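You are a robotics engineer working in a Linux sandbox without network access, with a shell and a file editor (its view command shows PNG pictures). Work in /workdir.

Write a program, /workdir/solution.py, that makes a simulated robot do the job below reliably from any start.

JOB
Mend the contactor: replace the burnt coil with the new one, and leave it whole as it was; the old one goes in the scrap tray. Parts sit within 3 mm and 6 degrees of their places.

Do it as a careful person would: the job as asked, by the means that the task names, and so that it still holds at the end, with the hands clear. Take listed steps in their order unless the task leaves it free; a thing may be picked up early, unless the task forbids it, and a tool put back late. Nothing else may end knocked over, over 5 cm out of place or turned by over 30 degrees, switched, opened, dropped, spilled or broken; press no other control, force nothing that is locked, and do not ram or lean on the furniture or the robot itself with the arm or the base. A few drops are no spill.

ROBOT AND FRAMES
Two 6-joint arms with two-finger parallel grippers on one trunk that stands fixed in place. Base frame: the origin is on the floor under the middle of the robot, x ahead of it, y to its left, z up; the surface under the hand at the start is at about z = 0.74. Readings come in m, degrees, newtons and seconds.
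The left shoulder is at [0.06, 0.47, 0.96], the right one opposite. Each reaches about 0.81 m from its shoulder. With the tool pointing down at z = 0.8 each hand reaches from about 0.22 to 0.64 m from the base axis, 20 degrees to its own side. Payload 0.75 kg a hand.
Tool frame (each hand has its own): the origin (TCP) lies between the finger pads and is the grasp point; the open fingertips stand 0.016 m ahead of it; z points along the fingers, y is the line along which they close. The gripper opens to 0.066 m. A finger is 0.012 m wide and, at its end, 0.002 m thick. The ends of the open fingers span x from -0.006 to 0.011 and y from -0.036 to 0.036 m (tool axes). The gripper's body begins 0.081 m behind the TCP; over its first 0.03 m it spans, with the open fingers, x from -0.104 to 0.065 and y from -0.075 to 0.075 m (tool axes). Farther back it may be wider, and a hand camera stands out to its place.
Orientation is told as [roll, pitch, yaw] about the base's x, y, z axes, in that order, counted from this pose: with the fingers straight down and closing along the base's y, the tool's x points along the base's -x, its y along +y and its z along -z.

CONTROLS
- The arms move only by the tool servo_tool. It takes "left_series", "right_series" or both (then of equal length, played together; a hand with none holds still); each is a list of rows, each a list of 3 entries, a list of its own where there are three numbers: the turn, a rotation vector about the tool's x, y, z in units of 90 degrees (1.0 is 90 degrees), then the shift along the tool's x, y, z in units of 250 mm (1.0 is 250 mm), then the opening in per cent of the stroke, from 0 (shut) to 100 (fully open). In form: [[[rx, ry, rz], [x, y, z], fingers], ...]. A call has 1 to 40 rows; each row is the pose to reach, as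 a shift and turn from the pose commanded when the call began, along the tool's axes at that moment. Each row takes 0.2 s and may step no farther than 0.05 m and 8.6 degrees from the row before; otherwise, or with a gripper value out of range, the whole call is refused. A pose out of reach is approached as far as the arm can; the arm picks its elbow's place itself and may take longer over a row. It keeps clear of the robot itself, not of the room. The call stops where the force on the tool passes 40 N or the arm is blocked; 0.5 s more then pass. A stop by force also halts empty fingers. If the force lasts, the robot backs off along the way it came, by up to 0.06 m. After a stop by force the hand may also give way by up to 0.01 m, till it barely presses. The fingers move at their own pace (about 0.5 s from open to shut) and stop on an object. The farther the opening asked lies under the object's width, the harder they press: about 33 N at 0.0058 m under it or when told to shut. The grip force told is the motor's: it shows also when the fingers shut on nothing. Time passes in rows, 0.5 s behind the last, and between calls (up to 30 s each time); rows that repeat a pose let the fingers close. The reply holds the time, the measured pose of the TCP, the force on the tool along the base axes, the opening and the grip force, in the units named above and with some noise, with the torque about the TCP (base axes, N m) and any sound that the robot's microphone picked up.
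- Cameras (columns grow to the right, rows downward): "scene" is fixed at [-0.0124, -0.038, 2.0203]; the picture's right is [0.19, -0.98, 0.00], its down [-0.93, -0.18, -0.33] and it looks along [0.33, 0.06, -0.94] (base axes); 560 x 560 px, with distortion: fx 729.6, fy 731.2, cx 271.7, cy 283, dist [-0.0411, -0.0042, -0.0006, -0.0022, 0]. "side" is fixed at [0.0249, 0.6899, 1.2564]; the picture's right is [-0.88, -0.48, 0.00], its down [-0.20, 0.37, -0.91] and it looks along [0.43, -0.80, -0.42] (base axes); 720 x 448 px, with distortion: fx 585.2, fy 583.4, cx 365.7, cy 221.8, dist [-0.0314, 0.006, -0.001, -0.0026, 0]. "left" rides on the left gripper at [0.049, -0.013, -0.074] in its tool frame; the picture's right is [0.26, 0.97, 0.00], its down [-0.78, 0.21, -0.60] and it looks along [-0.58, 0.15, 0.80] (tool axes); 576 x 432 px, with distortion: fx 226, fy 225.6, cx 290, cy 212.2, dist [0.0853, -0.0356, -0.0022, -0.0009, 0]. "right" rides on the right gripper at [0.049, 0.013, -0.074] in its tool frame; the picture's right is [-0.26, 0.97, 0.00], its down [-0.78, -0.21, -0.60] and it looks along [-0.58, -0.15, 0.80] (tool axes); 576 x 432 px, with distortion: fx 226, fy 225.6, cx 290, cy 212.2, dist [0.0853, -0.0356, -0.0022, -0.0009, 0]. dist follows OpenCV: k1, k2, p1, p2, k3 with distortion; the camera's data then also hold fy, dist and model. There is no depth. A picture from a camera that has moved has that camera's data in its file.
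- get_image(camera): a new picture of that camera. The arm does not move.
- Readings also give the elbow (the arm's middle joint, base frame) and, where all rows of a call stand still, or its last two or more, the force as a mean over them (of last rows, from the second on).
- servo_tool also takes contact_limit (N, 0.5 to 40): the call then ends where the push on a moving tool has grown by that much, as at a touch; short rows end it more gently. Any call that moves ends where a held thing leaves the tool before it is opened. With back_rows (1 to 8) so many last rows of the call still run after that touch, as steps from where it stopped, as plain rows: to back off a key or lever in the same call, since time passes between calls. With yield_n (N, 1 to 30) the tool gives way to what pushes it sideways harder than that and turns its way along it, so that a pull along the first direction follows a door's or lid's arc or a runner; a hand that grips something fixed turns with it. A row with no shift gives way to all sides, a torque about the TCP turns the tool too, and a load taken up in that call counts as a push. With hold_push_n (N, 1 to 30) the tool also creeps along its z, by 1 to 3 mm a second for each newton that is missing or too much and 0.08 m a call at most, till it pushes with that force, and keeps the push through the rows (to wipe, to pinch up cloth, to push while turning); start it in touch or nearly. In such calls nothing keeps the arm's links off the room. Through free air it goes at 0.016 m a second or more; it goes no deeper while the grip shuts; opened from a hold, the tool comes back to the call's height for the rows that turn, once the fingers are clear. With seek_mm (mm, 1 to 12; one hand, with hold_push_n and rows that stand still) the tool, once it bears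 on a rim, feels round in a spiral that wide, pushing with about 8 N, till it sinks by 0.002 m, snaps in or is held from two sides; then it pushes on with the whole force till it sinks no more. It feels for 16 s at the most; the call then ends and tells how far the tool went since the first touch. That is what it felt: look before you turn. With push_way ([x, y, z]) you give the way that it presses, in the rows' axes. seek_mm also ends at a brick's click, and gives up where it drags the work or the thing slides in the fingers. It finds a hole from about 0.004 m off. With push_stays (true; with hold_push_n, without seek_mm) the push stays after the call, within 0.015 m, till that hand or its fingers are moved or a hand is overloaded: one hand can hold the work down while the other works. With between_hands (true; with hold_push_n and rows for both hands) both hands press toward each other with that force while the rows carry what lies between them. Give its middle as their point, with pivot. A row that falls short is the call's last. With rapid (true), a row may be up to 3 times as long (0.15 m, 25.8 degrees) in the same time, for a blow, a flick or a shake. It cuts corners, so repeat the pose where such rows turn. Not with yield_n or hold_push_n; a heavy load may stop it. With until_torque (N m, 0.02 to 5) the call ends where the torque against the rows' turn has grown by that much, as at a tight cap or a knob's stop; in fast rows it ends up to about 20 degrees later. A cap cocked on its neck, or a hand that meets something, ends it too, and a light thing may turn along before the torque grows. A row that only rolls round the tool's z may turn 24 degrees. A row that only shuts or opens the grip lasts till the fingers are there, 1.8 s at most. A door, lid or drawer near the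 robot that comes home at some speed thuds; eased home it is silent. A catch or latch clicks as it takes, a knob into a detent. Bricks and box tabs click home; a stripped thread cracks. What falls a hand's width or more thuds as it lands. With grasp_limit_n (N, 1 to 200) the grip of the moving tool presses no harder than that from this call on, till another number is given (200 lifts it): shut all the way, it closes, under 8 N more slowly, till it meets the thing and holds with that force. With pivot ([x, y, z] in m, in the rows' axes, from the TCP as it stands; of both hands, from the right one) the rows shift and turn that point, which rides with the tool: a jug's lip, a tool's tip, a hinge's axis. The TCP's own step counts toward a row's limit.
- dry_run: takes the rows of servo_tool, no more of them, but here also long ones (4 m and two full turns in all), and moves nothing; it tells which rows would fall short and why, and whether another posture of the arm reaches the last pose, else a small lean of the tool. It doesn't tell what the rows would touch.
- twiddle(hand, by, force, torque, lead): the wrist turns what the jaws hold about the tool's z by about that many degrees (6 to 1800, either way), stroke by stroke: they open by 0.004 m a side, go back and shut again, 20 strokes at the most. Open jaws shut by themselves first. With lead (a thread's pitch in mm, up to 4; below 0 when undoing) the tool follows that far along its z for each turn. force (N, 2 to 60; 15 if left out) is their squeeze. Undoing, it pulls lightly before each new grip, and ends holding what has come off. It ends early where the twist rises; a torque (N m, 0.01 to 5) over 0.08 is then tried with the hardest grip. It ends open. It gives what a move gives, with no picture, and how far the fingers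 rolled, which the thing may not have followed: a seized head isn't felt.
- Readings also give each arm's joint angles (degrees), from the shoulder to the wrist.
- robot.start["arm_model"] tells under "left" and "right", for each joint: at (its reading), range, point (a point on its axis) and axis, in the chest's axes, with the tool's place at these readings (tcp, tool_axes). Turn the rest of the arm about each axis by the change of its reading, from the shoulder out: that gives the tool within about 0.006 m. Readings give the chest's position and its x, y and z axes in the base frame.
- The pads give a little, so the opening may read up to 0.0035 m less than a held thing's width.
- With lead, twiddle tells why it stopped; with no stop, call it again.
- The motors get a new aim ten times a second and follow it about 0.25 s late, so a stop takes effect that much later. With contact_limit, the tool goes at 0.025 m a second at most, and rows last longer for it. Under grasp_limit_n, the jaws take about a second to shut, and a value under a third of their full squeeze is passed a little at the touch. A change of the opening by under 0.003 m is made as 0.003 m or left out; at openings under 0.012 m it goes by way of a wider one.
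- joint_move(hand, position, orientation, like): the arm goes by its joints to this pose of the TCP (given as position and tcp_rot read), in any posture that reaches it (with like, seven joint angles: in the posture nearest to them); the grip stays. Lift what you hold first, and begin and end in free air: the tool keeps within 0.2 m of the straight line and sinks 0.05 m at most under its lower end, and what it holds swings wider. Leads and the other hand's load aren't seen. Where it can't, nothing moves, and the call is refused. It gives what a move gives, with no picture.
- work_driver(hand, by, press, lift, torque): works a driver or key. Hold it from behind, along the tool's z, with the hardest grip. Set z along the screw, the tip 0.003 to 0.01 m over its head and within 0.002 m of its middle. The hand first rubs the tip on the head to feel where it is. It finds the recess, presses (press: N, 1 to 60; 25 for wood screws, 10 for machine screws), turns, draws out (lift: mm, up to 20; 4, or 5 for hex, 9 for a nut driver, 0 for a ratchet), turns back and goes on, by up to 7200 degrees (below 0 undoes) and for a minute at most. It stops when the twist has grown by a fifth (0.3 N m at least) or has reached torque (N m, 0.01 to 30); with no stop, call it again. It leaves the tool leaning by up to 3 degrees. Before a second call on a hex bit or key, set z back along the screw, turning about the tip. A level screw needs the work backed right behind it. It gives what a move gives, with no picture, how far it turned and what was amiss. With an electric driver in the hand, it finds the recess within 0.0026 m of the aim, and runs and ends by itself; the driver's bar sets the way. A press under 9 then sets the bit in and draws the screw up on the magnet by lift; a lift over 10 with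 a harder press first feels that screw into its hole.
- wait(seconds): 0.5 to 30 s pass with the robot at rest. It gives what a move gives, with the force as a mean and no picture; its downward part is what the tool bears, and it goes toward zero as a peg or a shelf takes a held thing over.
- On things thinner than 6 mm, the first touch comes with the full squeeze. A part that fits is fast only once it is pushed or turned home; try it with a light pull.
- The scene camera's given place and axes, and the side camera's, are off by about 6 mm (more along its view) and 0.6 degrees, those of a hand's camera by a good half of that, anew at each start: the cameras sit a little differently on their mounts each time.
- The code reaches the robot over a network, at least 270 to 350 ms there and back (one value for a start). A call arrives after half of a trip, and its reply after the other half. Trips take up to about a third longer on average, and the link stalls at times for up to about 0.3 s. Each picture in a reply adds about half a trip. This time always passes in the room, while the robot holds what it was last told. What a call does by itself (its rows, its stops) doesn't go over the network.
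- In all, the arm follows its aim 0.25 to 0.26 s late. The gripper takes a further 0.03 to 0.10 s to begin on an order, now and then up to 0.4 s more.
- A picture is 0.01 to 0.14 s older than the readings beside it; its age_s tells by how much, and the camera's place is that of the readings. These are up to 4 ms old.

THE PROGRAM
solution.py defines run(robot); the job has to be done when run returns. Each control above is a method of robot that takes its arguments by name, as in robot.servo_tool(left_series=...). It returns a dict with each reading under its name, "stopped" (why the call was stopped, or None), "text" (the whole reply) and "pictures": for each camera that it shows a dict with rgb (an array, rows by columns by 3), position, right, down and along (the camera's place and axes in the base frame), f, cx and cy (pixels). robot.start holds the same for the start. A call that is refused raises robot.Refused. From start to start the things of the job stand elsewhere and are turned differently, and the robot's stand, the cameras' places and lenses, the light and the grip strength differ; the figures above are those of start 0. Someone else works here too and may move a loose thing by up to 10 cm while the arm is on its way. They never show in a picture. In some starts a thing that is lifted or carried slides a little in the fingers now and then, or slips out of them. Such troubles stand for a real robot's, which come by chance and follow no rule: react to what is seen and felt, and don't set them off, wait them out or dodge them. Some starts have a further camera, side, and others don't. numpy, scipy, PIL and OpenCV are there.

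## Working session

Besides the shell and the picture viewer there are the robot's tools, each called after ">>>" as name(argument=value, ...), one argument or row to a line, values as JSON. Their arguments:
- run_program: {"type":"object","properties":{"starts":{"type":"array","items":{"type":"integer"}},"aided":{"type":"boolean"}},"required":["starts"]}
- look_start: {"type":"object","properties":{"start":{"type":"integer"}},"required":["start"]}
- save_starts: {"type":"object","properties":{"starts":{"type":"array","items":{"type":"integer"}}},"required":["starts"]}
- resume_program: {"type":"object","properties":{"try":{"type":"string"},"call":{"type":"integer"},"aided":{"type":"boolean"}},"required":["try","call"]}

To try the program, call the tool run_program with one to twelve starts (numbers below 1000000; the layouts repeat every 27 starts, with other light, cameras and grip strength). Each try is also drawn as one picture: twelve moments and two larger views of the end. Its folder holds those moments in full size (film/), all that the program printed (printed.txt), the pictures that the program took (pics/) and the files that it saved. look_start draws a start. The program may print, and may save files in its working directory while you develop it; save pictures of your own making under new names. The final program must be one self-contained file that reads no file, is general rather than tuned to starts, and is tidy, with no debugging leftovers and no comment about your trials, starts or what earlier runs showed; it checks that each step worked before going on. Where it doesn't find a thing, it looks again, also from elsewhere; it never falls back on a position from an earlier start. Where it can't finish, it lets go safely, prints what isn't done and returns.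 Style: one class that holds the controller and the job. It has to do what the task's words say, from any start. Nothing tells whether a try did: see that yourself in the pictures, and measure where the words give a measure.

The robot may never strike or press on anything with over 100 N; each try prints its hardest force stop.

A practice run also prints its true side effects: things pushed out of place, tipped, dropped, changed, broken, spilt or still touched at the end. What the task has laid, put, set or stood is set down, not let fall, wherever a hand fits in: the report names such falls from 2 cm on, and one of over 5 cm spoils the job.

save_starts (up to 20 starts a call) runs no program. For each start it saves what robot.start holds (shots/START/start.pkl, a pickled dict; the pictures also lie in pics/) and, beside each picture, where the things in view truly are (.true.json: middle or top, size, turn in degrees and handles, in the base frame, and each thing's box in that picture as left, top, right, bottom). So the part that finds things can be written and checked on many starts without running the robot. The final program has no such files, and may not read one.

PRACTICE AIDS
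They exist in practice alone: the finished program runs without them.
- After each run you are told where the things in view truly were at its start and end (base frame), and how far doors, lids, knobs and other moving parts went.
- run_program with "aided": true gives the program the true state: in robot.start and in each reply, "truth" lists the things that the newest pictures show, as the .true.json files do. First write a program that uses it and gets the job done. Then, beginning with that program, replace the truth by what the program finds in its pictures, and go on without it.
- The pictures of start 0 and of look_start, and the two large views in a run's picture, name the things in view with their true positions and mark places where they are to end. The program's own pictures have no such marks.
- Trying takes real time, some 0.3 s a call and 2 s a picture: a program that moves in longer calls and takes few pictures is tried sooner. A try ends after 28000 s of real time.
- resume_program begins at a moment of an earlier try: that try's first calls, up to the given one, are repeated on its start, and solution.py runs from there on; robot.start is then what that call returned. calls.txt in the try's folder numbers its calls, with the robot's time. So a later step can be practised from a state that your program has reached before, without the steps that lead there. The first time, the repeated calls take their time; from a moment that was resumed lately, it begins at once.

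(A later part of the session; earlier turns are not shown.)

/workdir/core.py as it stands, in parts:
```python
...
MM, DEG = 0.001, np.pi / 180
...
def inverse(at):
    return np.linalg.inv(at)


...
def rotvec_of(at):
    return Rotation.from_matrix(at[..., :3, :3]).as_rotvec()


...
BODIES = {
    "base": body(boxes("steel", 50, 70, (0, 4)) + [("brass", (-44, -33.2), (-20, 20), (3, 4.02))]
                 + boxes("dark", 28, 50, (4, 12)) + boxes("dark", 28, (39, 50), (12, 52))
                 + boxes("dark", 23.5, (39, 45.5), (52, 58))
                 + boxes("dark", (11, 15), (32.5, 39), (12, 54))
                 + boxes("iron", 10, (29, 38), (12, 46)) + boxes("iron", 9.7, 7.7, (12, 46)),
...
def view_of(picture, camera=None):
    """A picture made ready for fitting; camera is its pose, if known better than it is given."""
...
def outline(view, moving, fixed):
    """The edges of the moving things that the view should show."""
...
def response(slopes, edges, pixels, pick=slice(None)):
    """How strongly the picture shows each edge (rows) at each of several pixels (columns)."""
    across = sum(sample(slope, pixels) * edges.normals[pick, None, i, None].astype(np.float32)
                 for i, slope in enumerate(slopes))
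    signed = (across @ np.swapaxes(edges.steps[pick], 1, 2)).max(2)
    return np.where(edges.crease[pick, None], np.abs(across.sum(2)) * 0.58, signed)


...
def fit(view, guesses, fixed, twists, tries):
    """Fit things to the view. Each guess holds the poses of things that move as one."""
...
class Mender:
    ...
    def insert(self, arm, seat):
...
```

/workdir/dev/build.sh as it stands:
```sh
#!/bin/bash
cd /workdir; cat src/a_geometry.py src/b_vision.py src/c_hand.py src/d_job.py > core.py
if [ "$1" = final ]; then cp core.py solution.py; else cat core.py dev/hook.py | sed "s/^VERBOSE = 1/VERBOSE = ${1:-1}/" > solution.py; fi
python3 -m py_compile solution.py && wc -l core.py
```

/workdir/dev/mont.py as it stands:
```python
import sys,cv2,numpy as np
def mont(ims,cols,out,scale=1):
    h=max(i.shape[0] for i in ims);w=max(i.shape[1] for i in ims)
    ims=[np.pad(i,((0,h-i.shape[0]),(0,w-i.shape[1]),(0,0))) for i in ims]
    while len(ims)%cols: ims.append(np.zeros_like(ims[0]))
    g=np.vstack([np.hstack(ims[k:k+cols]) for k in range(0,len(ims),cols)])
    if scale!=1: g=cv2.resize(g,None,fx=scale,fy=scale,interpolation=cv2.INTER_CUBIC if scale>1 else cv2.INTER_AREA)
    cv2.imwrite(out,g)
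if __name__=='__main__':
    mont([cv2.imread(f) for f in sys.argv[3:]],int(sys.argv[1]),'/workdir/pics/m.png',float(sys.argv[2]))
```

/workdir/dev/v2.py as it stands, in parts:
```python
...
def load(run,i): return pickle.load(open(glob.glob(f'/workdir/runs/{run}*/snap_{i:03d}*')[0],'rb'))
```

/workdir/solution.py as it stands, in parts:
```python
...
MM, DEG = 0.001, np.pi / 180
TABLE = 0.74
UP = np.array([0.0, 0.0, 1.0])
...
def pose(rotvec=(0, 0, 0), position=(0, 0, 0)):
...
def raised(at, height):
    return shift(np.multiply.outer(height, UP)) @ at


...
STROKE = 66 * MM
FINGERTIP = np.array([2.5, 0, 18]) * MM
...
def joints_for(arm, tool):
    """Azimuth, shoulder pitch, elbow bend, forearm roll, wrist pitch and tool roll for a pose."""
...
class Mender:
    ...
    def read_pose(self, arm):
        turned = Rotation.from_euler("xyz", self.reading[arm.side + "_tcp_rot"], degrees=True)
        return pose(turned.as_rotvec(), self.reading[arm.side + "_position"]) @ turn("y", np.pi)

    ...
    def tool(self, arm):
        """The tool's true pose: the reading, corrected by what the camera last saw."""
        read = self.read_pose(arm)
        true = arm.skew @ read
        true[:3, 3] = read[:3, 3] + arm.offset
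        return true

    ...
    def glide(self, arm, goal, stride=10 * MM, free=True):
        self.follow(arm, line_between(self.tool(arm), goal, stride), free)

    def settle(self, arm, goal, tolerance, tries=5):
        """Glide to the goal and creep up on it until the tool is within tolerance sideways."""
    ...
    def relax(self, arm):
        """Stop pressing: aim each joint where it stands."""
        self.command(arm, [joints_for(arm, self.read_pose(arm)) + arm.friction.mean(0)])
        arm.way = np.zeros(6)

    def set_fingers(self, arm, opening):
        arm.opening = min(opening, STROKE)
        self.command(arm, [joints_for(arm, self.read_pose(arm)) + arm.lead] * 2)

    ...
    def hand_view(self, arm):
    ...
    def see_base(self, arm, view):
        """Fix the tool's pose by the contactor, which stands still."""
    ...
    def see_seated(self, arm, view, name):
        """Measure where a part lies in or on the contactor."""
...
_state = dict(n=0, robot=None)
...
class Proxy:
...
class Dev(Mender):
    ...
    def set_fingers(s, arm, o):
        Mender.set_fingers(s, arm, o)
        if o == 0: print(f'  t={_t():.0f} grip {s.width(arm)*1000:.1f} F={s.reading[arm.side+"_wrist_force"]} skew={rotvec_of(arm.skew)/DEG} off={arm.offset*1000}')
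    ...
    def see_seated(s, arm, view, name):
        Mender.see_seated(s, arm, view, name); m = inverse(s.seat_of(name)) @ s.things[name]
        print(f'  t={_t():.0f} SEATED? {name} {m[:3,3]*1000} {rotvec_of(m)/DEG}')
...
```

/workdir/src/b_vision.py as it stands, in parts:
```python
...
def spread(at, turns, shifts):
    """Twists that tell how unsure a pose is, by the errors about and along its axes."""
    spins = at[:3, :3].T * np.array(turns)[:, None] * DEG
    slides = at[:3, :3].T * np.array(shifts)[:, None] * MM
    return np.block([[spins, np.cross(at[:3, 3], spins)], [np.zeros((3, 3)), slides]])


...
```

View /workdir/runs/009_start4/film.png

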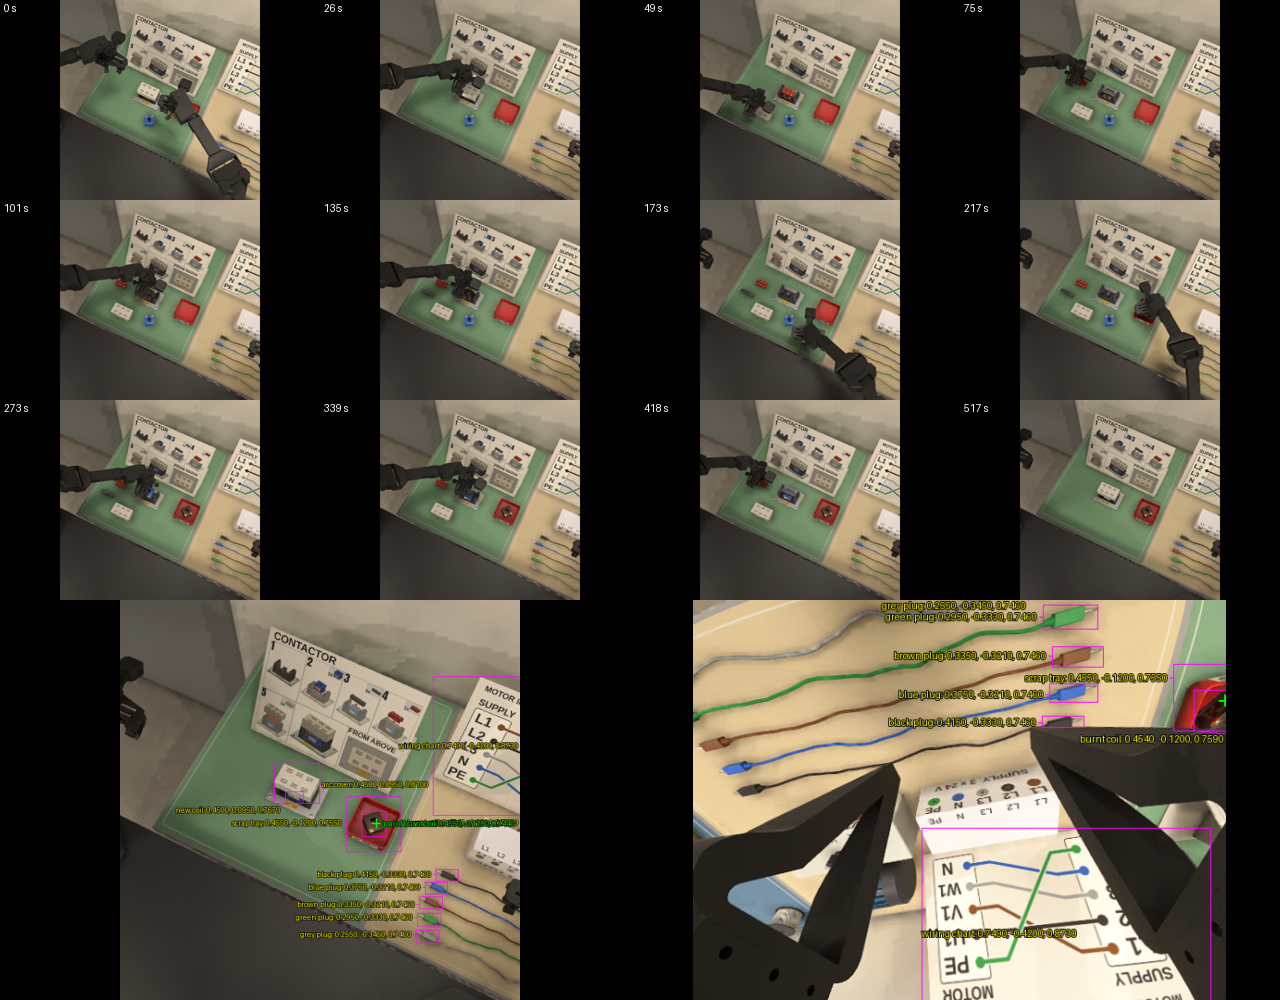

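```bash
cd /workdir && df -h . | tail -1; cat > dev/rec.py <<'E'
import sys,pickle,glob,time,json
exec(open('/workdir/core.py').read())
sys.path.insert(0,'/workdir/dev')
from mont import mont
np.set_printoptions(suppress=True,precision=2,linewidth=170)
class Rec:
    def __init__(s,run):
        s.dir=glob.glob(f'/workdir/runs/{run}')[0]; d=pickle.load(open(s.dir+'/record.pkl','rb')); s.__dict__.update(d)
        s.calls=[i for i,c in enumerate(s.log) if c[0]=='get_image']
    def picture(s,n):
        i=s.calls[n]; cam,p=list(s.log[i][2]['pictures'].items())[0]
        if p.get('rgb') is not None: return dict(p,rgb=cv2.imdecode(p['rgb'],1))
        fs=sorted(f for f in glob.glob(s.dir+'/pics/*.png') if not f.split('/')[-1].startswith('000_'))
        fs.sort(key=lambda f:int(f.split('/')[-1].split('_')[0]))
        return dict(p,rgb=cv2.imread(fs[n])[...,::-1].copy())
    def view(s,f):
        v=view_of(s.picture(f['pic']),f['camera'].copy()); v.free=np.unpackbits(f['free'])[:v.free.size].reshape(v.free.shape); return v
    def fits_of(s,n): return [f for f in s.fits if f['pic']==n]
def drawfit(view,moving,fixed,im=None,s=2,col=(0,255,255)):
    if im is None:
        im=cv2.resize((np.clip((view.tone**2-8)/255,0,1)**.7*255).astype(np.uint8)[...,::-1],None,fx=s,fy=s,interpolation=cv2.INTER_CUBIC)
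    e=outline(view,moving,fixed)
    off=np.arange(-1,1.1,.25)
    r=response(view.sharp,e,e.pixels[:,None]+off[:,None]*e.normals[:,None]).max(1) if len(e.pixels) else []
    for u,c,k in zip(e.pixels,e.crease,r): cv2.circle(im,tuple(np.round(((u+.5)*s-.5)*16).astype(int).tolist()),14,(255,0,255) if k<.2 else (255,255,0) if c else col,-1,cv2.LINE_AA,4)
    return im,e
def crop(view,moving,fixed,size=540,pad=14):
    e=outline(view,moving,fixed); lo,hi=e.pixels.min(0)-pad,e.pixels.max(0)+pad; c=(lo+hi)/2; h=(hi-lo).max()/2
    s=max(2,int(size/2/h)+1); im,_=drawfit(view,moving,fixed,s=s)
    return cv2.resize(cv2.getRectSubPix(im,(int(2*h*s),)*2,tuple(((c+.5)*s).tolist())),(size,size),interpolation=cv2.INTER_AREA)
E
cat > dev/sh.py <<'E'
# usage: sh.py run pic:idx ...
exec(open('/workdir/dev/rec.py').read())
R=Rec(sys.argv[1]);ims=[]
for a in sys.argv[2:]:
    n,k=(list(map(int,a.split(':')))+[0])[:2]; f=R.fits_of(n)[k]; v=R.view(f)
    g=fit(v,f['guesses'],f['fixed'],f['twists'],f['tries'])
    im=crop(v,g.poses,f['fixed']); cv2.putText(im,f'{a} {g.score:.2f}',(5,20),0,.6,(255,255,255),2); ims.append(im)
mont(ims,3 if len(ims)!=4 else 2,'/workdir/pics/m.png')
E
python3 - <<'E'
exec(open('/workdir/dev/rec.py').read())
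for run in ('009_start4','009_start0'):
    R=Rec(run)
    keys=set()
    for i,(n,kw,o) in enumerate(R.log):
        keys|=set(o)
        if 'sound' in o['text'].lower() or 'click' in o['text'].lower() or 'thud' in o['text'].lower(): print(run,i,o['time'],[l for l in o['text'].split('\n') if 'ound' in l or 'click' in l or 'thud' in l])
    print(keys)
print(R.log[20][2]['text'])
E
python3 dev/sh.py 009_start4 35 36 38 41 48 50 52:1 23:1 0:3
```

```text
/dev/vda        252G  1.9G   80G   3% /
{'taken', 'right_joint angles', 'pictures', 'right_elbow', 'left_elbow', 'left_joint angles', 'left_wrist_force', 'text', 'left_position', 'right_mean force', 'left_moment', 'chest axes', "left joints allow a turn about the tool's z of", 'time', 'right_position', 'stopped', "right joints allow a turn about the tool's z of", 'heard', 'right_wrist_force', 'right_moment', 'right_grip_width', 'right_gripper_force', 'chest position', 'left_grip_width', 'left_mean force', 'right_tcp_rot', 'left_gripper_force', 'left_tcp_rot'}
{'taken', 'right_joint angles', 'pictures', 'right_elbow', 'left_elbow', 'left_joint angles', 'left_wrist_force', 'text', 'left_position', 'right_mean force', 'left_moment', 'chest axes', "left joints allow a turn about the tool's z of", 'time', 'right_position', 'stopped', "right joints allow a turn about the tool's z of", 'heard', 'right_wrist_force', 'right_moment', 'right_grip_width', 'right_gripper_force', 'chest position', 'left_grip_width', 'left_mean force', 'right_tcp_rot', 'left_gripper_force', 'left_tcp_rot'}
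time: 44.4
left_position: [0.3165, 0.2655, 0.7675]
left_tcp_rot: [-3.0, -12.1, -88.6]
left_wrist_force: [-0.9, -1.4, 10.0]
left_moment: [0.3, 0.23, -0.09]
left_grip_width: 0.055
left_gripper_force: 32.6
left_joint angles: [31.4, 20.2, 0.0, 129.3, 25.0, 28.8, -79.3]
left_elbow: [0.1958, 0.3872, 1.221]
right_position: [0.3273, -0.4708, 0.9817]
right_tcp_rot: [0.9, -1.1, -0.1]
right_wrist_force: [3.1, -0.4, 0.0]
right_moment: [0.03, 0.03, -0.02]
right_grip_width: 0.066
right_gripper_force: 0.1
right_joint angles: [-0.8, -15.9, 0.0, 122.0, 1.0, 72.8, -1.1]
right_elbow: [0.0351, -0.4701, 1.2651]
left joints allow a turn about the tool's z of: [90.0, -250.0]
chest position: [-0.0001, 0.0001, 0.9601]
chest axes: [[1.0, 0.0, 0.0001], [0.0, 1.0, 0.0], [-0.0001, 0.0, 1.0]]
```

View /workdir/pics/m.png

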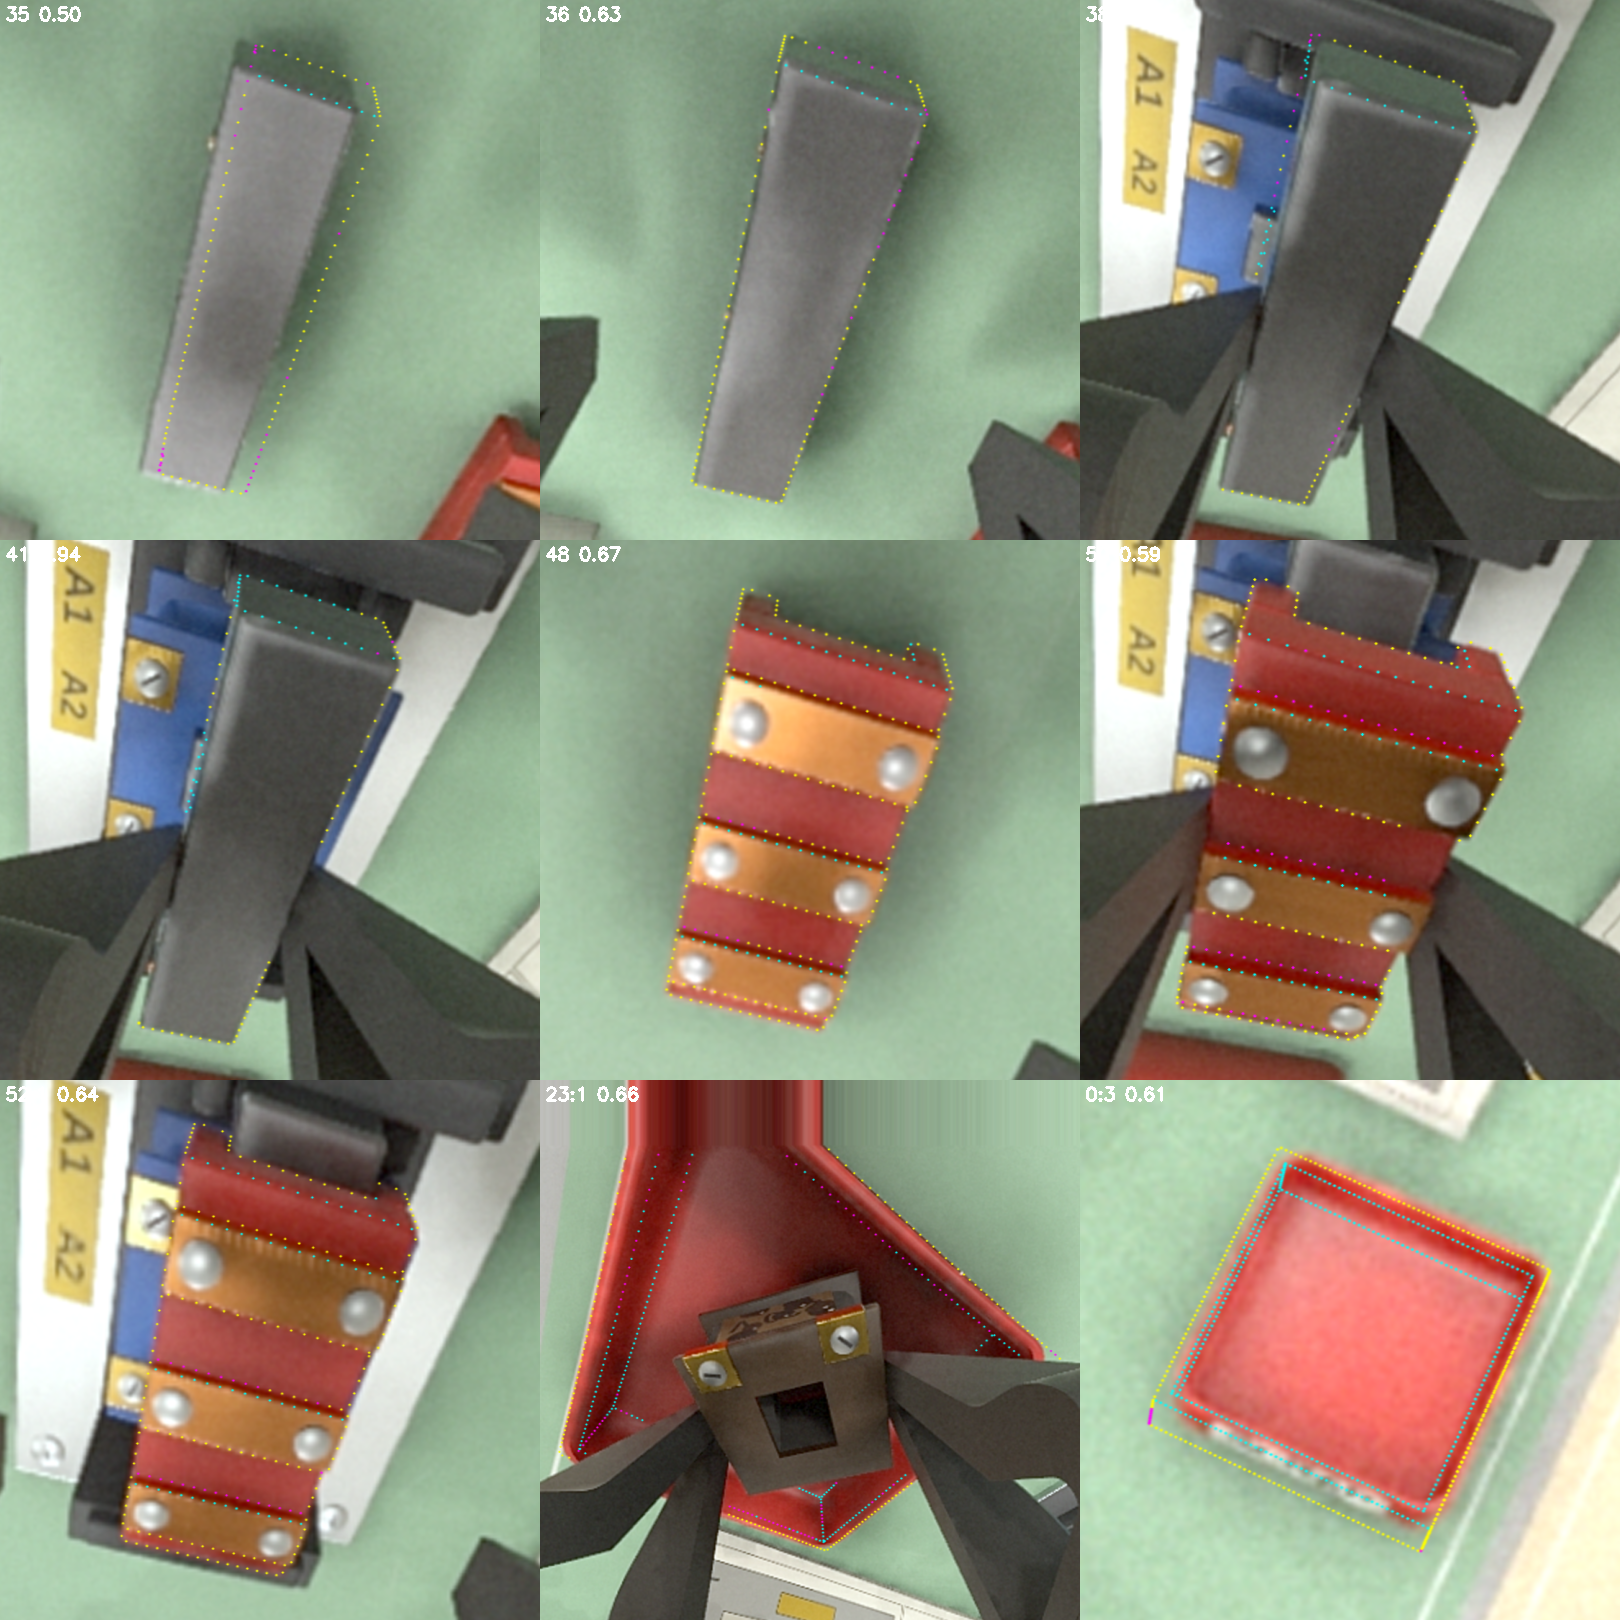

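```bash
cd /workdir && cat > dev/s1.py <<'E'
exec(open('/workdir/dev/rec.py').read())
for run in sys.argv[1:]:
    R=Rec(run)
    for f in R.fits:
        g=f['guesses'][0]
        if 'base' in g and len(g)>1 and len(f['guesses'])==1 and f['found']:
            P=f['found']['poses']; top=max((n for n in g if n!='base'),key=lambda n:BODIES[n].seat+(.01 if n=='cover' else 0))
            if any(n in ('cover','carrier','armature','new coil') for n in f['fixed'] if f['fixed'][n][2,3]>.755): continue
            v=R.view(f); rest={n:a for n,a in P.items() if n!='base'}
            b=fit(v,[{'base':P['base']}],{**f['fixed'],**rest},spread(P['base'],(1,1,1),(2,2,2)),1)
            rest={n:a for n,a in P.items() if n!=top}
            t=fit(v,[{top:P[top]}],{**f['fixed'],**rest},spread(P[top],(1,1,1),(2,2,2)),1)
            m=inverse(b.poses['base'])@t.poses[top]
            cam=(inverse(P['base'])@v.camera)[:3,3]*1000
            print(run,f['pic'],top,f'{b.score:.2f} {t.score:.2f}',m[:3,3]*1000-[0,0,BODIES[top].seat*1000],rotvec_of(m)/DEG,'cam',cam.round())
E
python3 dev/s1.py 009_start4 009_start0; python3 - <<'E'
exec(open('/workdir/dev/rec.py').read())
R=Rec('009_start0')
for i,(n,kw,o) in enumerate(R.log):
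    if o.get('heard'): print(i,o['time'],o['heard'])
E
cat dev/bundle.py | head -80
```

```text
009_start4 1 cover 0.92 0.99 [-0.12  0.25  1.13] [ 0.77  0.25 -0.08] cam [-24.  74. 208.]
009_start4 2 cover 0.88 0.95 [-0.19  0.17  0.7 ] [ 0.43  0.24 -0.26] cam [-12.  74. 181.]
009_start4 5 carrier 0.85 0.62 [-0.16 -0.2   1.04] [0.47 0.15 0.12] cam [-12.  67. 197.]
009_start4 6 carrier 0.87 0.67 [-0.27 -0.3   0.86] [0.06 0.26 0.12] cam [-13.  60. 161.]
009_start4 9 armature 0.83 0.92 [-0.05 -1.05 -0.37] [-0.06 -0.67  0.1 ] cam [-14.  64. 194.]
009_start4 10 armature 0.85 0.85 [-0.13 -0.32 -0.31] [-0.17 -0.24 -0.09] cam [-11.  61. 153.]
009_start4 13 burnt coil 0.81 0.66 [-0.72  0.62  2.03] [-0.45 -0.08 -0.03] cam [-15.  85. 149.]
009_start4 14 burnt coil 0.78 0.71 [-0.11  0.09  0.3 ] [0.14 0.06 0.28] cam [-12.  74. 124.]
009_start4 34 new coil 0.86 0.99 [ 0.68 -0.59  1.25] [-0.05  0.06  0.  ] cam [ 13. -35. 161.]
009_start4 47 armature 0.85 0.96 [ 0.27 -0.55  0.25] [-0.45  0.34 -0.32] cam [-12.  55. 179.]
009_start4 52 carrier 0.88 0.64 [ 0.47 -0.95  0.77] [ 0.17 -0.4  -0.08] cam [-11.  57. 180.]
009_start4 62 cover 0.88 0.96 [0.01 0.04 1.97] [ 0.57  0.11 -0.12] cam [-11.  73. 196.]
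009_start0 1 cover 0.78 0.95 [-0.2  -1.96  0.85] [0.72 0.06 0.07] cam [-11.  65. 210.]
009_start0 2 cover 0.86 0.93 [-0.32  0.71  1.02] [ 0.09  0.07 -0.12] cam [ -9.  92. 177.]
009_start0 3 cover 0.83 0.93 [-0.25  0.71  1.18] [ 0.01 -0.04 -0.02] cam [-10.  89. 177.]
009_start0 6 carrier 0.82 0.62 [-0.1  -0.07  1.11] [0.13 0.07 0.01] cam [-11.  74. 198.]
009_start0 7 carrier 0.81 0.59 [-0.1  -0.33  1.04] [-0.47  0.06  0.04] cam [-10.  66. 165.]
009_start0 10 armature 0.79 0.88 [-0.13 -0.54 -0.03] [-0.19 -0.   -0.04] cam [ -8.  72. 193.]
009_start0 11 armature 0.80 0.72 [-0.56  0.58  0.88] [ 0.68  0.25 -0.08] cam [-10.  67. 154.]
009_start0 12 armature 0.82 0.91 [-0.06 -0.85 -0.4 ] [-0.21 -0.41  0.1 ] cam [-12.  70. 195.]
009_start0 13 armature 0.79 0.79 [-0.12  0.29  0.31] [ 0.52 -0.13  0.17] cam [ -9.  66. 153.]
009_start0 16 burnt coil 0.82 0.66 [-0.31 -0.43  0.22] [-0.06  0.06  0.13] cam [-10.  74. 167.]
009_start0 17 burnt coil 0.73 0.61 [-0.16 -0.9  -0.05] [-0.25  0.07  0.06] cam [-10.  65. 137.]
009_start0 33 new coil 0.80 0.90 [ 0.37 -0.68  0.42] [-0.45  0.33 -0.09] cam [ -8.  78. 137.]
009_start0 49 armature 0.82 0.90 [ 0.5  -0.65  0.28] [-0.16 -0.56 -0.15] cam [-10.  62. 184.]
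009_start0 61 carrier 0.81 0.63 [1.18 0.05 0.83] [-0.34 -0.61  0.2 ] cam [ -5.  64. 185.]
009_start0 84 cover 0.90 0.94 [-0.12  0.44  2.36] [-0.14 -0.21 -0.15] cam [-10.  84. 194.]
009_start0 86 cover 0.88 0.91 [-0.28  0.53  2.11] [ 0.21 -0.09 -0.18] cam [ -8.  80. 183.]
15 39.5 pop
from geo import *
exec(open('/workdir/dev/fit0.py').read())
from mont import mont
np.set_printoptions(suppress=True,precision=2,linewidth=170)
def psamples(fn,par,ds=1.5):
    """samples plus derivative of the points by the parameters"""
    boxes,marks=fn(par);m=samples(boxes,marks,ds)
    allb=lambda q:np.array(sum(map(list,fn(q)),[]),float).reshape(-1,3,2)
    A=allb(par);P=m['P']*1000;dP=np.zeros((len(P),3,len(par)))
    # owner box of each sample
    on=np.isclose(P[:,None,:,None],A[None],atol=1e-6);ins=((P[:,None]>=A[None,:,:,0]-1e-6)&(P[:,None]<=A[None,:,:,1]+1e-6)).all(2)
    for k,key in enumerate(par):
        q=dict(par);q[key]+=1;dA=allb(q)-A
        for a in range(3):
            w=on[:,:,a,:]&ins[:,:,None]&(m['D'][:,a]==0)[:,None,None]
            own=on.any(3).sum(2)>=2
            w2=w&own[:,:,None];w=np.where(w2.any((1,2))[:,None,None],w2,w)
            dP[:,a,k]=(w*dA[None,:,a,:]).sum((1,2))/np.maximum(w.sum((1,2)),1)
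    m['dP']=dP/1000;return m
def fingermask(p,width):
    return None
def bundle(views,fn,par,radii=(3,3,2,2,1.5,1.5,1.5),sig=None,occl=None):
    """views: list of dict(p,C,stage)"""
    par=dict(par);keys=list(par);p0=np.array(list(par.values()),float)
    for v in views: v['G']=grads(v['p']['rgb']);v.setdefault('C0',v['C'].copy())
    for r in radii:
        ms={st:psamples(lambda q:fn(q,st),par) for st in set(v['stage'] for v in views)};rows=[]
        for v in views:
            p,C,m=v['p'],v['C'],ms[v['stage']]
            P=m['P'];ok=~hidden(P,C[:3,3],m['B']);Pc=ap(inv(C),P);uv=proj(p,Pc);h,w=p['rgb'].shape[:2]
            ok&=(Pc[:,2]>.01)&(uv>3).all(1)&(uv[:,0]<w-4)&(uv[:,1]<h-4)
            t=proj(p,ap(inv(C),P+m['D']*1e-4))-uv;t/=np.linalg.norm(t,axis=1)[:,None]+1e-12
            P,uv,n,dP=P[ok],uv[ok],np.c_[-t[ok,1],t[ok,0]],m['dP'][ok]
            s=np.arange(-r-1,r+1.01,.125);g=resp(v['G'],uv[:,None]+s[None,:,None]*n[:,None],n)
            pk=(g[:,1:-1]>=g[:,:-2])&(g[:,1:-1]>g[:,2:])
            sc=np.minimum(g[:,1:-1],1)**.5*pk*np.exp(-.5*(s[1:-1]/r*1.5)**2)
            j=sc.argmax(1)+1;d=s[j];w0=np.clip((g[np.arange(len(j)),j]-.08)/.3,0,1)*(sc.max(1)>0)
            J=np.stack([((proj(p,ap(inv(C@ex(e*1e-5)),P))-uv)*n).sum(1)/1e-5 for e in np.eye(6)],1)
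            Jx=np.stack([((proj(p,ap(inv(C),P+e*1e-5))-uv)*n).sum(1)/1e-5 for e in np.eye(3)],1)
            rows.append([J,np.einsum('na,nak->nk',Jx,dP),d,w0,np.zeros(6)])
        x=np.zeros(len(keys));cur=np.array(list(par.values()),float);lam=np.array([(sig or {}).get(k,1.)**-2 for k in keys])*2
        for it in range(6):
            H=np.diag(lam);b=-lam*(cur-p0);keep=[]
            for v,R in zip(views,rows):
                J,K,d,w0,u=R;w=w0/(1+((d-J@u-K@x)/(r/4))**2)
                L=np.diag([1/.02**2]*3+[1/.004**2]*3);e0=lg(inv(v['C0'])@v['C'])
                A=np.linalg.inv((J.T*w)@J+L);B=(J.T*w)@K;c=(J.T*w)@d-L@e0
                H+=(K.T*w)@K-B.T@A@B;b+=(K.T*w)@d-B.T@A@c;keep.append((A,B,c))
            x=np.linalg.solve(H,b)
            for R,(A,B,c) in zip(rows,keep): R[4]=A@(c-B@x)
        for v,R in zip(views,rows):
            v['C']=v['C']@ex(R[4]);v['q']=(R[3]*(np.abs(R[2]-R[0]@R[4]-R[1]@x)<.8)).mean()
        par=dict(zip(keys,cur+x))
    sd=np.sqrt(np.diag(np.linalg.inv(H)))
    print(' '.join(f'{k}={v:.2f}({s:.2f})' for (k,v),s in zip(par.items(),sd)))
    print('q',np.array([v['q'] for v in views]))
    return par,{st:psamples(lambda q:fn(q,st),par) for st in set(v['stage'] for v in views)}
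def sym(x,y,z0,z1): return [[-x,x,-y,y,z0,z1]]
def two(x,y0,y1,z0,z1): return [[-x,x,y0,y1,z0,z1],[-x,x,-y1,-y0,z0,z1]]
def twox(x0,x1,y,z0,z1): return [[x0,x1,-y,y,z0,z1],[-x1,-x0,-y,y,z0,z1]]
def four(x0,x1,y0,y1,z0,z1): return [[a,b,c,d,z0,z1] for a,b in((x0,x1),(-x1,-x0)) for c,d in((y0,y1),(-y1,-y0))]
def fingerfree(p): return p
```

```bash
cd /workdir && grep -v "mv t" runs/009_start0/printed.txt | cut -c1-170 | grep -v "   fit" 
```

```text
   mount left 0.97 [ 53.09  -9.45 -75.48]
   mount right 0.97 [ 52.57  12.97 -76.67]
t=8 PLAN cover->aside left final=True from [454.61  99.41 822.16] lean 10 span 0.522 roll 54 to [320.   242.66 770.16] lean 10 span 0.324 roll 69
  t=33 descend touch=False e=[ 0.58 -1.14  1.3 ] F=[4.6, -3.3, 6.0]
  t=35 grip 55.0 F=[2.9, -2.6, 8.0] skew=[ 1.47 -3.07 -1.  ] off=[  3.19 -23.43   2.16]
  t=44 descend touch=True e=[-0.11 -0.88 22.01] F=[-0.9, -1.4, 10.0]
t=50 PLAN carrier->aside left final=True from [454.61  77.41 816.66] lean 10 span 0.535 roll 55 to [460.   240.66 764.16] lean 10 span 0.445 roll 78
  t=66 descend touch=False e=[ 1.71 -0.84  1.22] F=[4.2, -4.1, 6.3]
  t=71 grip 31.2 F=[-15.1, 12.7, 3.3] skew=[ 0.62 -3.2  -0.84] off=[  3.53 -22.33   2.98]
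  t=81 descend touch=True e=[ 2.3  -2.23 21.42] F=[-0.1, 0.0, 12.3]
t=87 PLAN armature->aside left final=True from [454.61  77.41 810.16] lean 10 span 0.535 roll 55 to [560.   260.66 764.16] lean 10 span 0.530 roll 79
  t=97 descend touch=True e=[ 4.79 -1.35 15.08] F=[-16.8, 14.5, 2.1]
Moving the armature: the fingers met something beside the armature.
t=100 PLAN armature->aside left final=True from [454.61  77.41 810.16] lean 10 span 0.535 roll 55 to [560.   260.66 764.16] lean 10 span 0.530 roll 79
  t=109 descend touch=False e=[ 0.02 -0.15  0.02] F=[-16.6, 13.7, 3.4]
  t=116 grip 19.4 F=[0.2, -1.6, 7.2] skew=[ 1.03 -3.23 -0.91] off=[  3.33 -23.34   3.38]
  t=124 descend touch=True e=[ 0.29 -1.14 24.59] F=[-11.4, 3.6, 4.1]
t=129 PLAN burnt coil->tray left final=True from [454.61  77.41 782.16] lean 10 span 0.533 roll 55 to [333.44  42.91 774.16] lean 10 span 0.473 roll 2
  t=146 descend touch=False e=[ 1.05 -0.18  2.91] F=[-17.9, 13.2, 4.3]
  t=152 grip 47.3 F=[-4.1, 1.6, 6.3] skew=[ 0.9  -3.08 -1.05] off=[  2.86 -23.18   2.47]
  t=164 descend touch=True e=[ 0.88 -0.46 20.74] F=[2.0, -1.2, 10.2]
t=170 PLAN new coil->seat right final=False from [ 411.11 -122.86  770.  ] lean 0 span 0.494 roll -2 to [299.14 -97.65 770.  ] lean 0 span 0.443 roll -53
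  t=192 descend touch=False e=[-3.02 -1.77 -3.83] F=[-0.9, -1.4, 5.4]
  t=195 grip 47.3 F=[14.7, 14.8, -0.5] skew=[ 2.26 -2.9  -0.01] off=[  0.63 -10.21   2.27]
  t=203 descend touch=True e=[ 0.91  0.94 19.98] F=[-4.8, -5.9, 13.9]
t=210 PLAN new coil->seat left final=True from [300.24 -95.05 769.77] lean 20 span 0.546 roll 6 to [454.61  80.55 781.77] lean 20 span 0.509 roll 66
  t=234 descend touch=False e=[ 0.13  0.5  -0.03] F=[-8.8, 20.3, 5.0]
  t=236 grip 47.3 F=[-3.0, 5.9, 4.4] skew=[-1.4  -2.94 -0.99] off=[  2.86 -23.18   5.24]
  t=274 lined up [-0.06  0.37 35.56] [-0.18  0.17 -0.27]
  t=286 descend touch=True e=[ 1.15 -0.54  4.45] F=[-20.9, 16.0, 10.2]
  t=292 SEATED? new coil [ 0.45 -0.83  0.38] [-0.58  0.55 -0.01]
t=292 PLAN armature->seat left final=True from [561.43 259.08 764.16] lean 10 span 0.533 roll 81 to [454.61  77.41 810.16] lean 10 span 0.535 roll 55
Moving the armature: the armature is not where it was expected.
t=305 PLAN armature->seat left final=True from [561.35 264.94 764.16] lean 10 span 0.530 roll 81 to [454.61  77.41 810.16] lean 10 span 0.535 roll 55
Moving the armature: the armature is not where it was expected.
t=321 PLAN armature->seat left final=True from [561.37 264.93 764.16] lean 10 span 0.530 roll 81 to [454.61  77.41 810.16] lean 10 span 0.535 roll 55
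  t=334 descend touch=False e=[-0.4  -0.18 -1.68] F=[3.0, -1.3, 5.3]
  t=336 grip 19.4 F=[5.1, -2.0, 6.6] skew=[ 0.93 -2.86 -0.87] off=[  2.32 -21.89   0.38]
  t=383 lined up [ 0.19  0.03 15.18] [-0.05  0.19  0.2 ]
  t=389 descend touch=True e=[ 0.18 -0.54  3.68] F=[-7.6, 7.8, 3.0]
  t=395 SEATED? armature [ 0.24 -0.61  0.17] [ 0.01  0.24 -0.19]
t=395 PLAN carrier->seat left final=True from [462.32 237.44 764.16] lean 10 span 0.448 roll 77 to [454.61  77.41 816.66] lean 10 span 0.535 roll 55
  t=407 descend touch=False e=[-0.9   0.52 -0.69] F=[-13.9, 6.1, 5.1]
  t=414 grip 31.2 F=[-14.8, 6.5, 3.5] skew=[ 1.14 -3.13 -0.7 ] off=[  3.65 -23.71   1.77]
  t=474 lined up [-0.06 -0.18 12.56] [-0.18 -0.12  0.11]
  t=479 descend touch=True e=[ 1.58 -0.2   3.86] F=[-8.7, 8.2, 10.3]
  t=484 SEATED? carrier [ 1.69 -0.11  0.61] [-0.29 -0.26  0.19]
t=484 PLAN cover->seat left final=True from [318.37 241.1  770.15] lean 5 span 0.334 roll 65 to [454.61  97.82 822.15] lean 5 span 0.534 roll 53
  t=498 descend touch=False e=[-0.54 -0.35  0.47] F=[-0.7, 0.2, 6.6]
  t=502 grip 55.1 F=[-2.7, 2.1, 4.6] skew=[ 0.61 -2.79 -0.71] off=[  4.66 -23.69   0.91]
  t=553 lined up [ 0.31 -0.03  8.26] [-0.11  0.08  0.08]
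  t=557 descend touch=True e=[0.23 0.32 7.42] F=[-11.3, 9.8, 4.4]
  t=573 lined up [-0.07 -0.12 10.82] [-0.01 -0.    0.01]
  t=578 descend touch=True e=[0.32 0.58 6.51] F=[2.5, -0.2, 10.0]
  t=622 lined up [ 0.27 -0.18  6.68] [0.17 0.28 0.09]
  t=626 descend touch=True e=[0.29 0.33 6.05] F=[0.9, 1.2, 9.9]
  t=631 SEATED? cover [0.16 0.21 2.39] [ 0.05  0.21 -0.27]
t=631 PLAN cover->seat left final=True from [454.98  98.   824.56] lean 5 span 0.535 roll 53 to [454.61  97.82 822.15] lean 5 span 0.534 roll 53
  t=641 descend touch=True e=[ 0.31 -0.05 21.25] F=[20.6, -15.6, -3.3]
Moving the cover: the fingers met something beside the cover.
END t 648.9 calls 478 pics 87 cpu 81
```

```bash
cd /workdir && python3 - <<'E'
exec(open('/workdir/dev/rec.py').read())
R=Rec('009_start4')
for i,(n,kw,o) in enumerate(R.log):
    if o.get('heard'): print(i,o['time'],o['heard'], o['text'][-300:])
print(len(R.log)); 
for i in range(352,360): print(i,R.log[i][0],R.log[i][2]['time'],R.log[i][2]['left_position'],R.log[i][2]['left_grip_width'])
print(R.log[-1][2]['taken'])
import base64,zlib
st={k:v for k,v in R.start.items() if k!='pictures'}
f=R.fits_of(62)[0]
open('dev/emb.py','w').write('import pickle,base64\nEMB=pickle.loads(base64.b64decode(%r))\n'%base64.b64encode(pickle.dumps(dict(start=st,things={k:v.tolist() for k,v in f['guesses'][0].items()}))))
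E
tail -8 runs/009_start4/calls.txt
```

```text
16 36.9 pop er_force: 0.1
right_joint angles: [-0.5, -15.9, 0.0, 122.5, 1.1, 72.3, -1.1]
right_elbow: [0.0348, -0.4699, 1.265]
left joints allow a turn about the tool's z of: [120.0, -230.0]
chest position: [-0.0001, 0.0002, 0.96]
chest axes: [[1.0, 0.0, 0.0001], [0.0, 1.0, 0.0], [-0.0001, 0.0, 1.0]]
heard: pop
360
352 servo_tool 503.1 [0.4508, 0.1206, 0.824] 0.055
353 servo_tool 504.4 [0.4508, 0.1205, 0.8227] 0.055
354 servo_tool 505.4 [0.4508, 0.1205, 0.8227] 0.055
355 servo_tool 507.2 [0.4507, 0.1206, 0.8227] 0.066
356 servo_tool 508.8 [0.4519, 0.1192, 0.8634] 0.066
357 servo_tool 510.1 [0.4522, 0.1187, 0.864] 0.066
353 503.1 s servo_tool
354 504.4 s servo_tool
355 505.4 s servo_tool
356 507.2 s servo_tool
357 508.8 s servo_tool
358 510.1 s servo_tool
359 510.4 s get_image
360 516.6 s servo_toolTraceback (most recent call last):
  File "<stdin>", line 6, in <module>
KeyError: 'time'
```

```bash
cd /workdir && python3 - <<'E'
exec(open('/workdir/dev/rec.py').read())
R=Rec('009_start4')
import base64,zlib
st={k:v for k,v in R.start.items() if k!='pictures'}
f=R.fits_of(62)[0]
open('dev/emb.py','w').write('import pickle,base64\nEMB=pickle.loads(base64.b64decode(%r))\n'%base64.b64encode(pickle.dumps(dict(start=st,things={k:v.tolist() for k,v in f['guesses'][0].items()}))))
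print(R.log[358][2].keys(), R.log[358][2]['taken'])
E
cat > dev/t10.py <<'E'
def run(robot):
    p = Proxy(robot); _state.update(n=0, fits=[], moves=[]); now = robot.start; p.start = EMB['start']
    m = _state['m'] = Dev(p); m.reading = now
    m.things = {k: np.array(v) for k, v in EMB['things'].items()}
    m.backdrop[:] = TABLE
    arm = m.arms[0]
    arm.skew, arm.offset = pose(np.array([-0.34, -2.5, 1.48]) * DEG), np.array([-8.02, -0.73, 0.88]) * MM
    arm.fixed_at = joints_for(arm, m.read_pose(arm))
    def look():
        v = m.hand_view(arm); m.see_base(arm, v); m.see_seated(arm, v, 'cover')
    look()
    here = m.tool(arm)
    m.set_fingers(arm, 0)
    top = m.things['cover'][:3, 3] + 33 * MM * UP
    goal = here.copy(); goal[:3, 3] = top - here[:3, :3] @ FINGERTIP
    m.settle(arm, raised(goal, 6 * MM), 1.5 * MM)
    for d in range(0, 34, 3):
        try: m.glide(arm, raised(goal, -d * MM), 4 * MM, free=False)
        except RuntimeError as e: print('stop', e); break
        print('PRESS', d, (m.tool(arm) - goal)[:3, 3] * 1000, m.reading['left_wrist_force'], m.reading.get('heard'))
        if m.reading.get('heard'): break
    m.relax(arm)
    m.glide(arm, here); m.set_fingers(arm, STROKE); look()
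E
dev/build.sh 2; cat dev/emb.py dev/t10.py >> solution.py
```

```text
dict_keys(['stopped', 'text', 'taken', 'pictures']) 
1074 core.py
```

>>> resume_program(
  try="009_start4",
  call=358,
)

```text
start 4: the program ran to its end; ended at 532 s after 15 calls; force stops 0; side effects: none; picture: runs/010_start4/film.png
truly, at the start (base frame, m): new coil middle [0.329, 0.031, 0.755], turned 119.0 degrees; arc cover middle [0.45, 0.095, 0.809], turned -90.0 degrees; burnt coil middle [0.45, 0.095, 0.767], turned -90.0 degrees; scrap tray top [0.455, -0.12, 0.744], turned -90.0 degrees; scrap tray middle [0.455, -0.12, 0.755], turned -90.0 degrees; brown plug middle [0.335, -0.321, 0.746], turned -90.0 degrees; blue plug middle [0.375, -0.321, 0.746], turned -90.0 degrees; green plug middle [0.295, -0.333, 0.746], turned -90.0 degrees; leaflet middle [0.654, 0.085, 0.873], turned -92.0 degrees; black plug middle [0.415, -0.333, 0.746], turned -90.0 degrees; grey plug middle [0.255, -0.345, 0.746], turned -90.0 degrees
truly, at the end (base frame, m): new coil middle [0.45, 0.095, 0.767], turned -90.0 degrees; arc cover middle [0.45, 0.095, 0.809], turned -90.0 degrees; burnt coil middle [0.454, -0.12, 0.759], turned -45.0 degrees; scrap tray top [0.455, -0.12, 0.744], turned -90.0 degrees; leaflet middle [0.654, 0.085, 0.873], turned -92.0 degrees; scrap tray middle [0.455, -0.12, 0.755], turned -90.0 degrees; green plug middle [0.295, -0.333, 0.746], turned -90.0 degrees; grey plug middle [0.255, -0.345, 0.746], turned -90.0 degrees; brown plug middle [0.335, -0.321, 0.746], turned -90.0 degrees; blue plug middle [0.375, -0.321, 0.746], turned -90.0 degrees; black plug middle [0.415, -0.333, 0.746], turned -90.0 degrees; wiring chart middle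 [0.749, -0.42, 0.873], turned -90.0 degrees
'base', 'new coil', 'armature', 'carrier', 'cover'] s=0.93 n=1050 u=2.3 d=[ 0.68 -1.56 -0.94] r=[-0.9  -0.27  0.46]
   fit p0 ['cover'] s=0.96 n=738 u=0.6 d=[-0.07  0.23  0.14] r=[0.52 0.32 0.16]
  t=510 SEATED? cover [-0.05 -0.12  1.94] [ 0.73  0.16 -0.19]
  t=514 grip 0.0 F=[12.1, -9.2, -4.1] skew=[ 0.56 -2.24  1.  ] off=[-8.08 -0.71  2.14]
     mv t=515 n=3 z=129.3 e=[ 3.76 -2.68 18.23] want=[-1.85  3.72 -3.37 -0.29 -0.25 -1.4 ] miss=[-0.11 -1.78 -0.31  0.47  0.01 -0.67] F=[-14.9, 14.3, 0.2]
     mv t=516 n=2 z=114.1 e=[ 1.26 -0.28  3.03] want=[ 0.11  1.78  0.31 -0.47 -0.01  0.67] miss=[ 0.03 -0.29 -0.06  0.1  -0.07  0.06] F=[-7.8, 5.9, 1.1]
     mv t=518 n=1 z=112.9 e=[ 0.16 -0.38  1.83] want=[-0.03  0.29  0.06 -0.1   0.07 -0.06] miss=[-0.04 -0.21  0.02  0.05 -0.03  0.03] F=[-0.3, 1.5, 4.6]
     mv t=519 n=2 z=105.9 e=[-0.04 -0.58  0.83] want=[ 0.04  0.65  0.36 -0.09 -0.8   0.07] miss=[-0.07 -0.14  0.1   0.05 -0.17  0.01] F=[4.4, -4.5, 7.6]
PRESS 0 [-0.04 -0.58  0.83] [4.4, -4.5, 7.6] None
     mv t=520 n=1 z=105.8 e=[ 0.36 -0.78  3.73] want=[ 0.07  0.37  0.08 -0.07 -0.23  0.04] miss=[-0.02 -0.42  0.04 -0.04 -0.04  0.06] F=[3.0, -2.4, 9.6]
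PRESS 3 [ 0.36 -0.78  0.73] [3.0, -2.4, 9.6] None
     mv t=521 n=2 z=105.7 e=[ 0.36 -0.88  6.63] want=[ 0.02  0.65  0.14  0.02 -0.37 -0.01] miss=[-0.03 -0.63 -0.16 -0.02  0.36  0.  ] F=[-1.4, -0.1, 12.5]
PRESS 6 [ 0.36 -0.88  0.63] [-1.4, -0.1, 12.5] None
     mv t=522 n=3 z=105.4 e=[ 0.46 -1.18  9.33] want=[ 0.03  0.86  0.32  0.   -0.76  0.05] miss=[-0.02 -0.94 -0.11 -0.11  0.41 -0.07] F=[6.9, -6.9, 18.3]
PRESS 9 [ 0.46 -1.18  0.33] [6.9, -6.9, 18.3] None
     mv t=524 n=4 z=105.2 e=[ 0.76 -1.18 12.13] want=[ 0.02  1.18  0.27  0.09 -0.81  0.12] miss=[ 0.03 -1.16 -0.25 -0.18  0.72 -0.03] F=[-6.3, 3.5, 17.1]
PRESS 12 [ 0.76 -1.18  0.13] [-6.3, 3.5, 17.1] None
     mv t=526 n=4 z=104.4 e=[ 0.26 -0.68 14.33] want=[-0.03  1.4   0.41  0.16 -1.12  0.08] miss=[-0.12 -1.53 -0.04  0.3   0.81 -0.39] F=[-1.8, 2.0, 20.9]
PRESS 15 [ 0.26 -0.68 -0.67] [-1.8, 2.0, 20.9] snap
     mv t=528 n=4 z=125.6 e=[-1.   0.  -0.6] want=[ 1.99 -3.56  2.18 -0.23  2.31  1.81] miss=[-0.05 -0.06  0.23 -0.07 -0.1  -0.  ] F=[17.7, -15.4, -3.8]
   mount left 0.95 [ 46.78 -12.59 -74.63]
   fit p1 ['base', 'new coil', 'armature', 'carrier', 'cover'] s=0.93 n=1051 u=0.8 d=[ 0.03  0.03 -0.8 ] r=[-0.12  0.03 -0.1 ]
   fit p1 ['cover'] s=0.96 n=734 u=0.3 d=[-0.05 -0.   -0.04] r=[0.35 0.21 0.02]
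  t=531 SEATED? cover [-0.16 -0.02  1.9 ] [ 1.08  0.36 -0.18]
```

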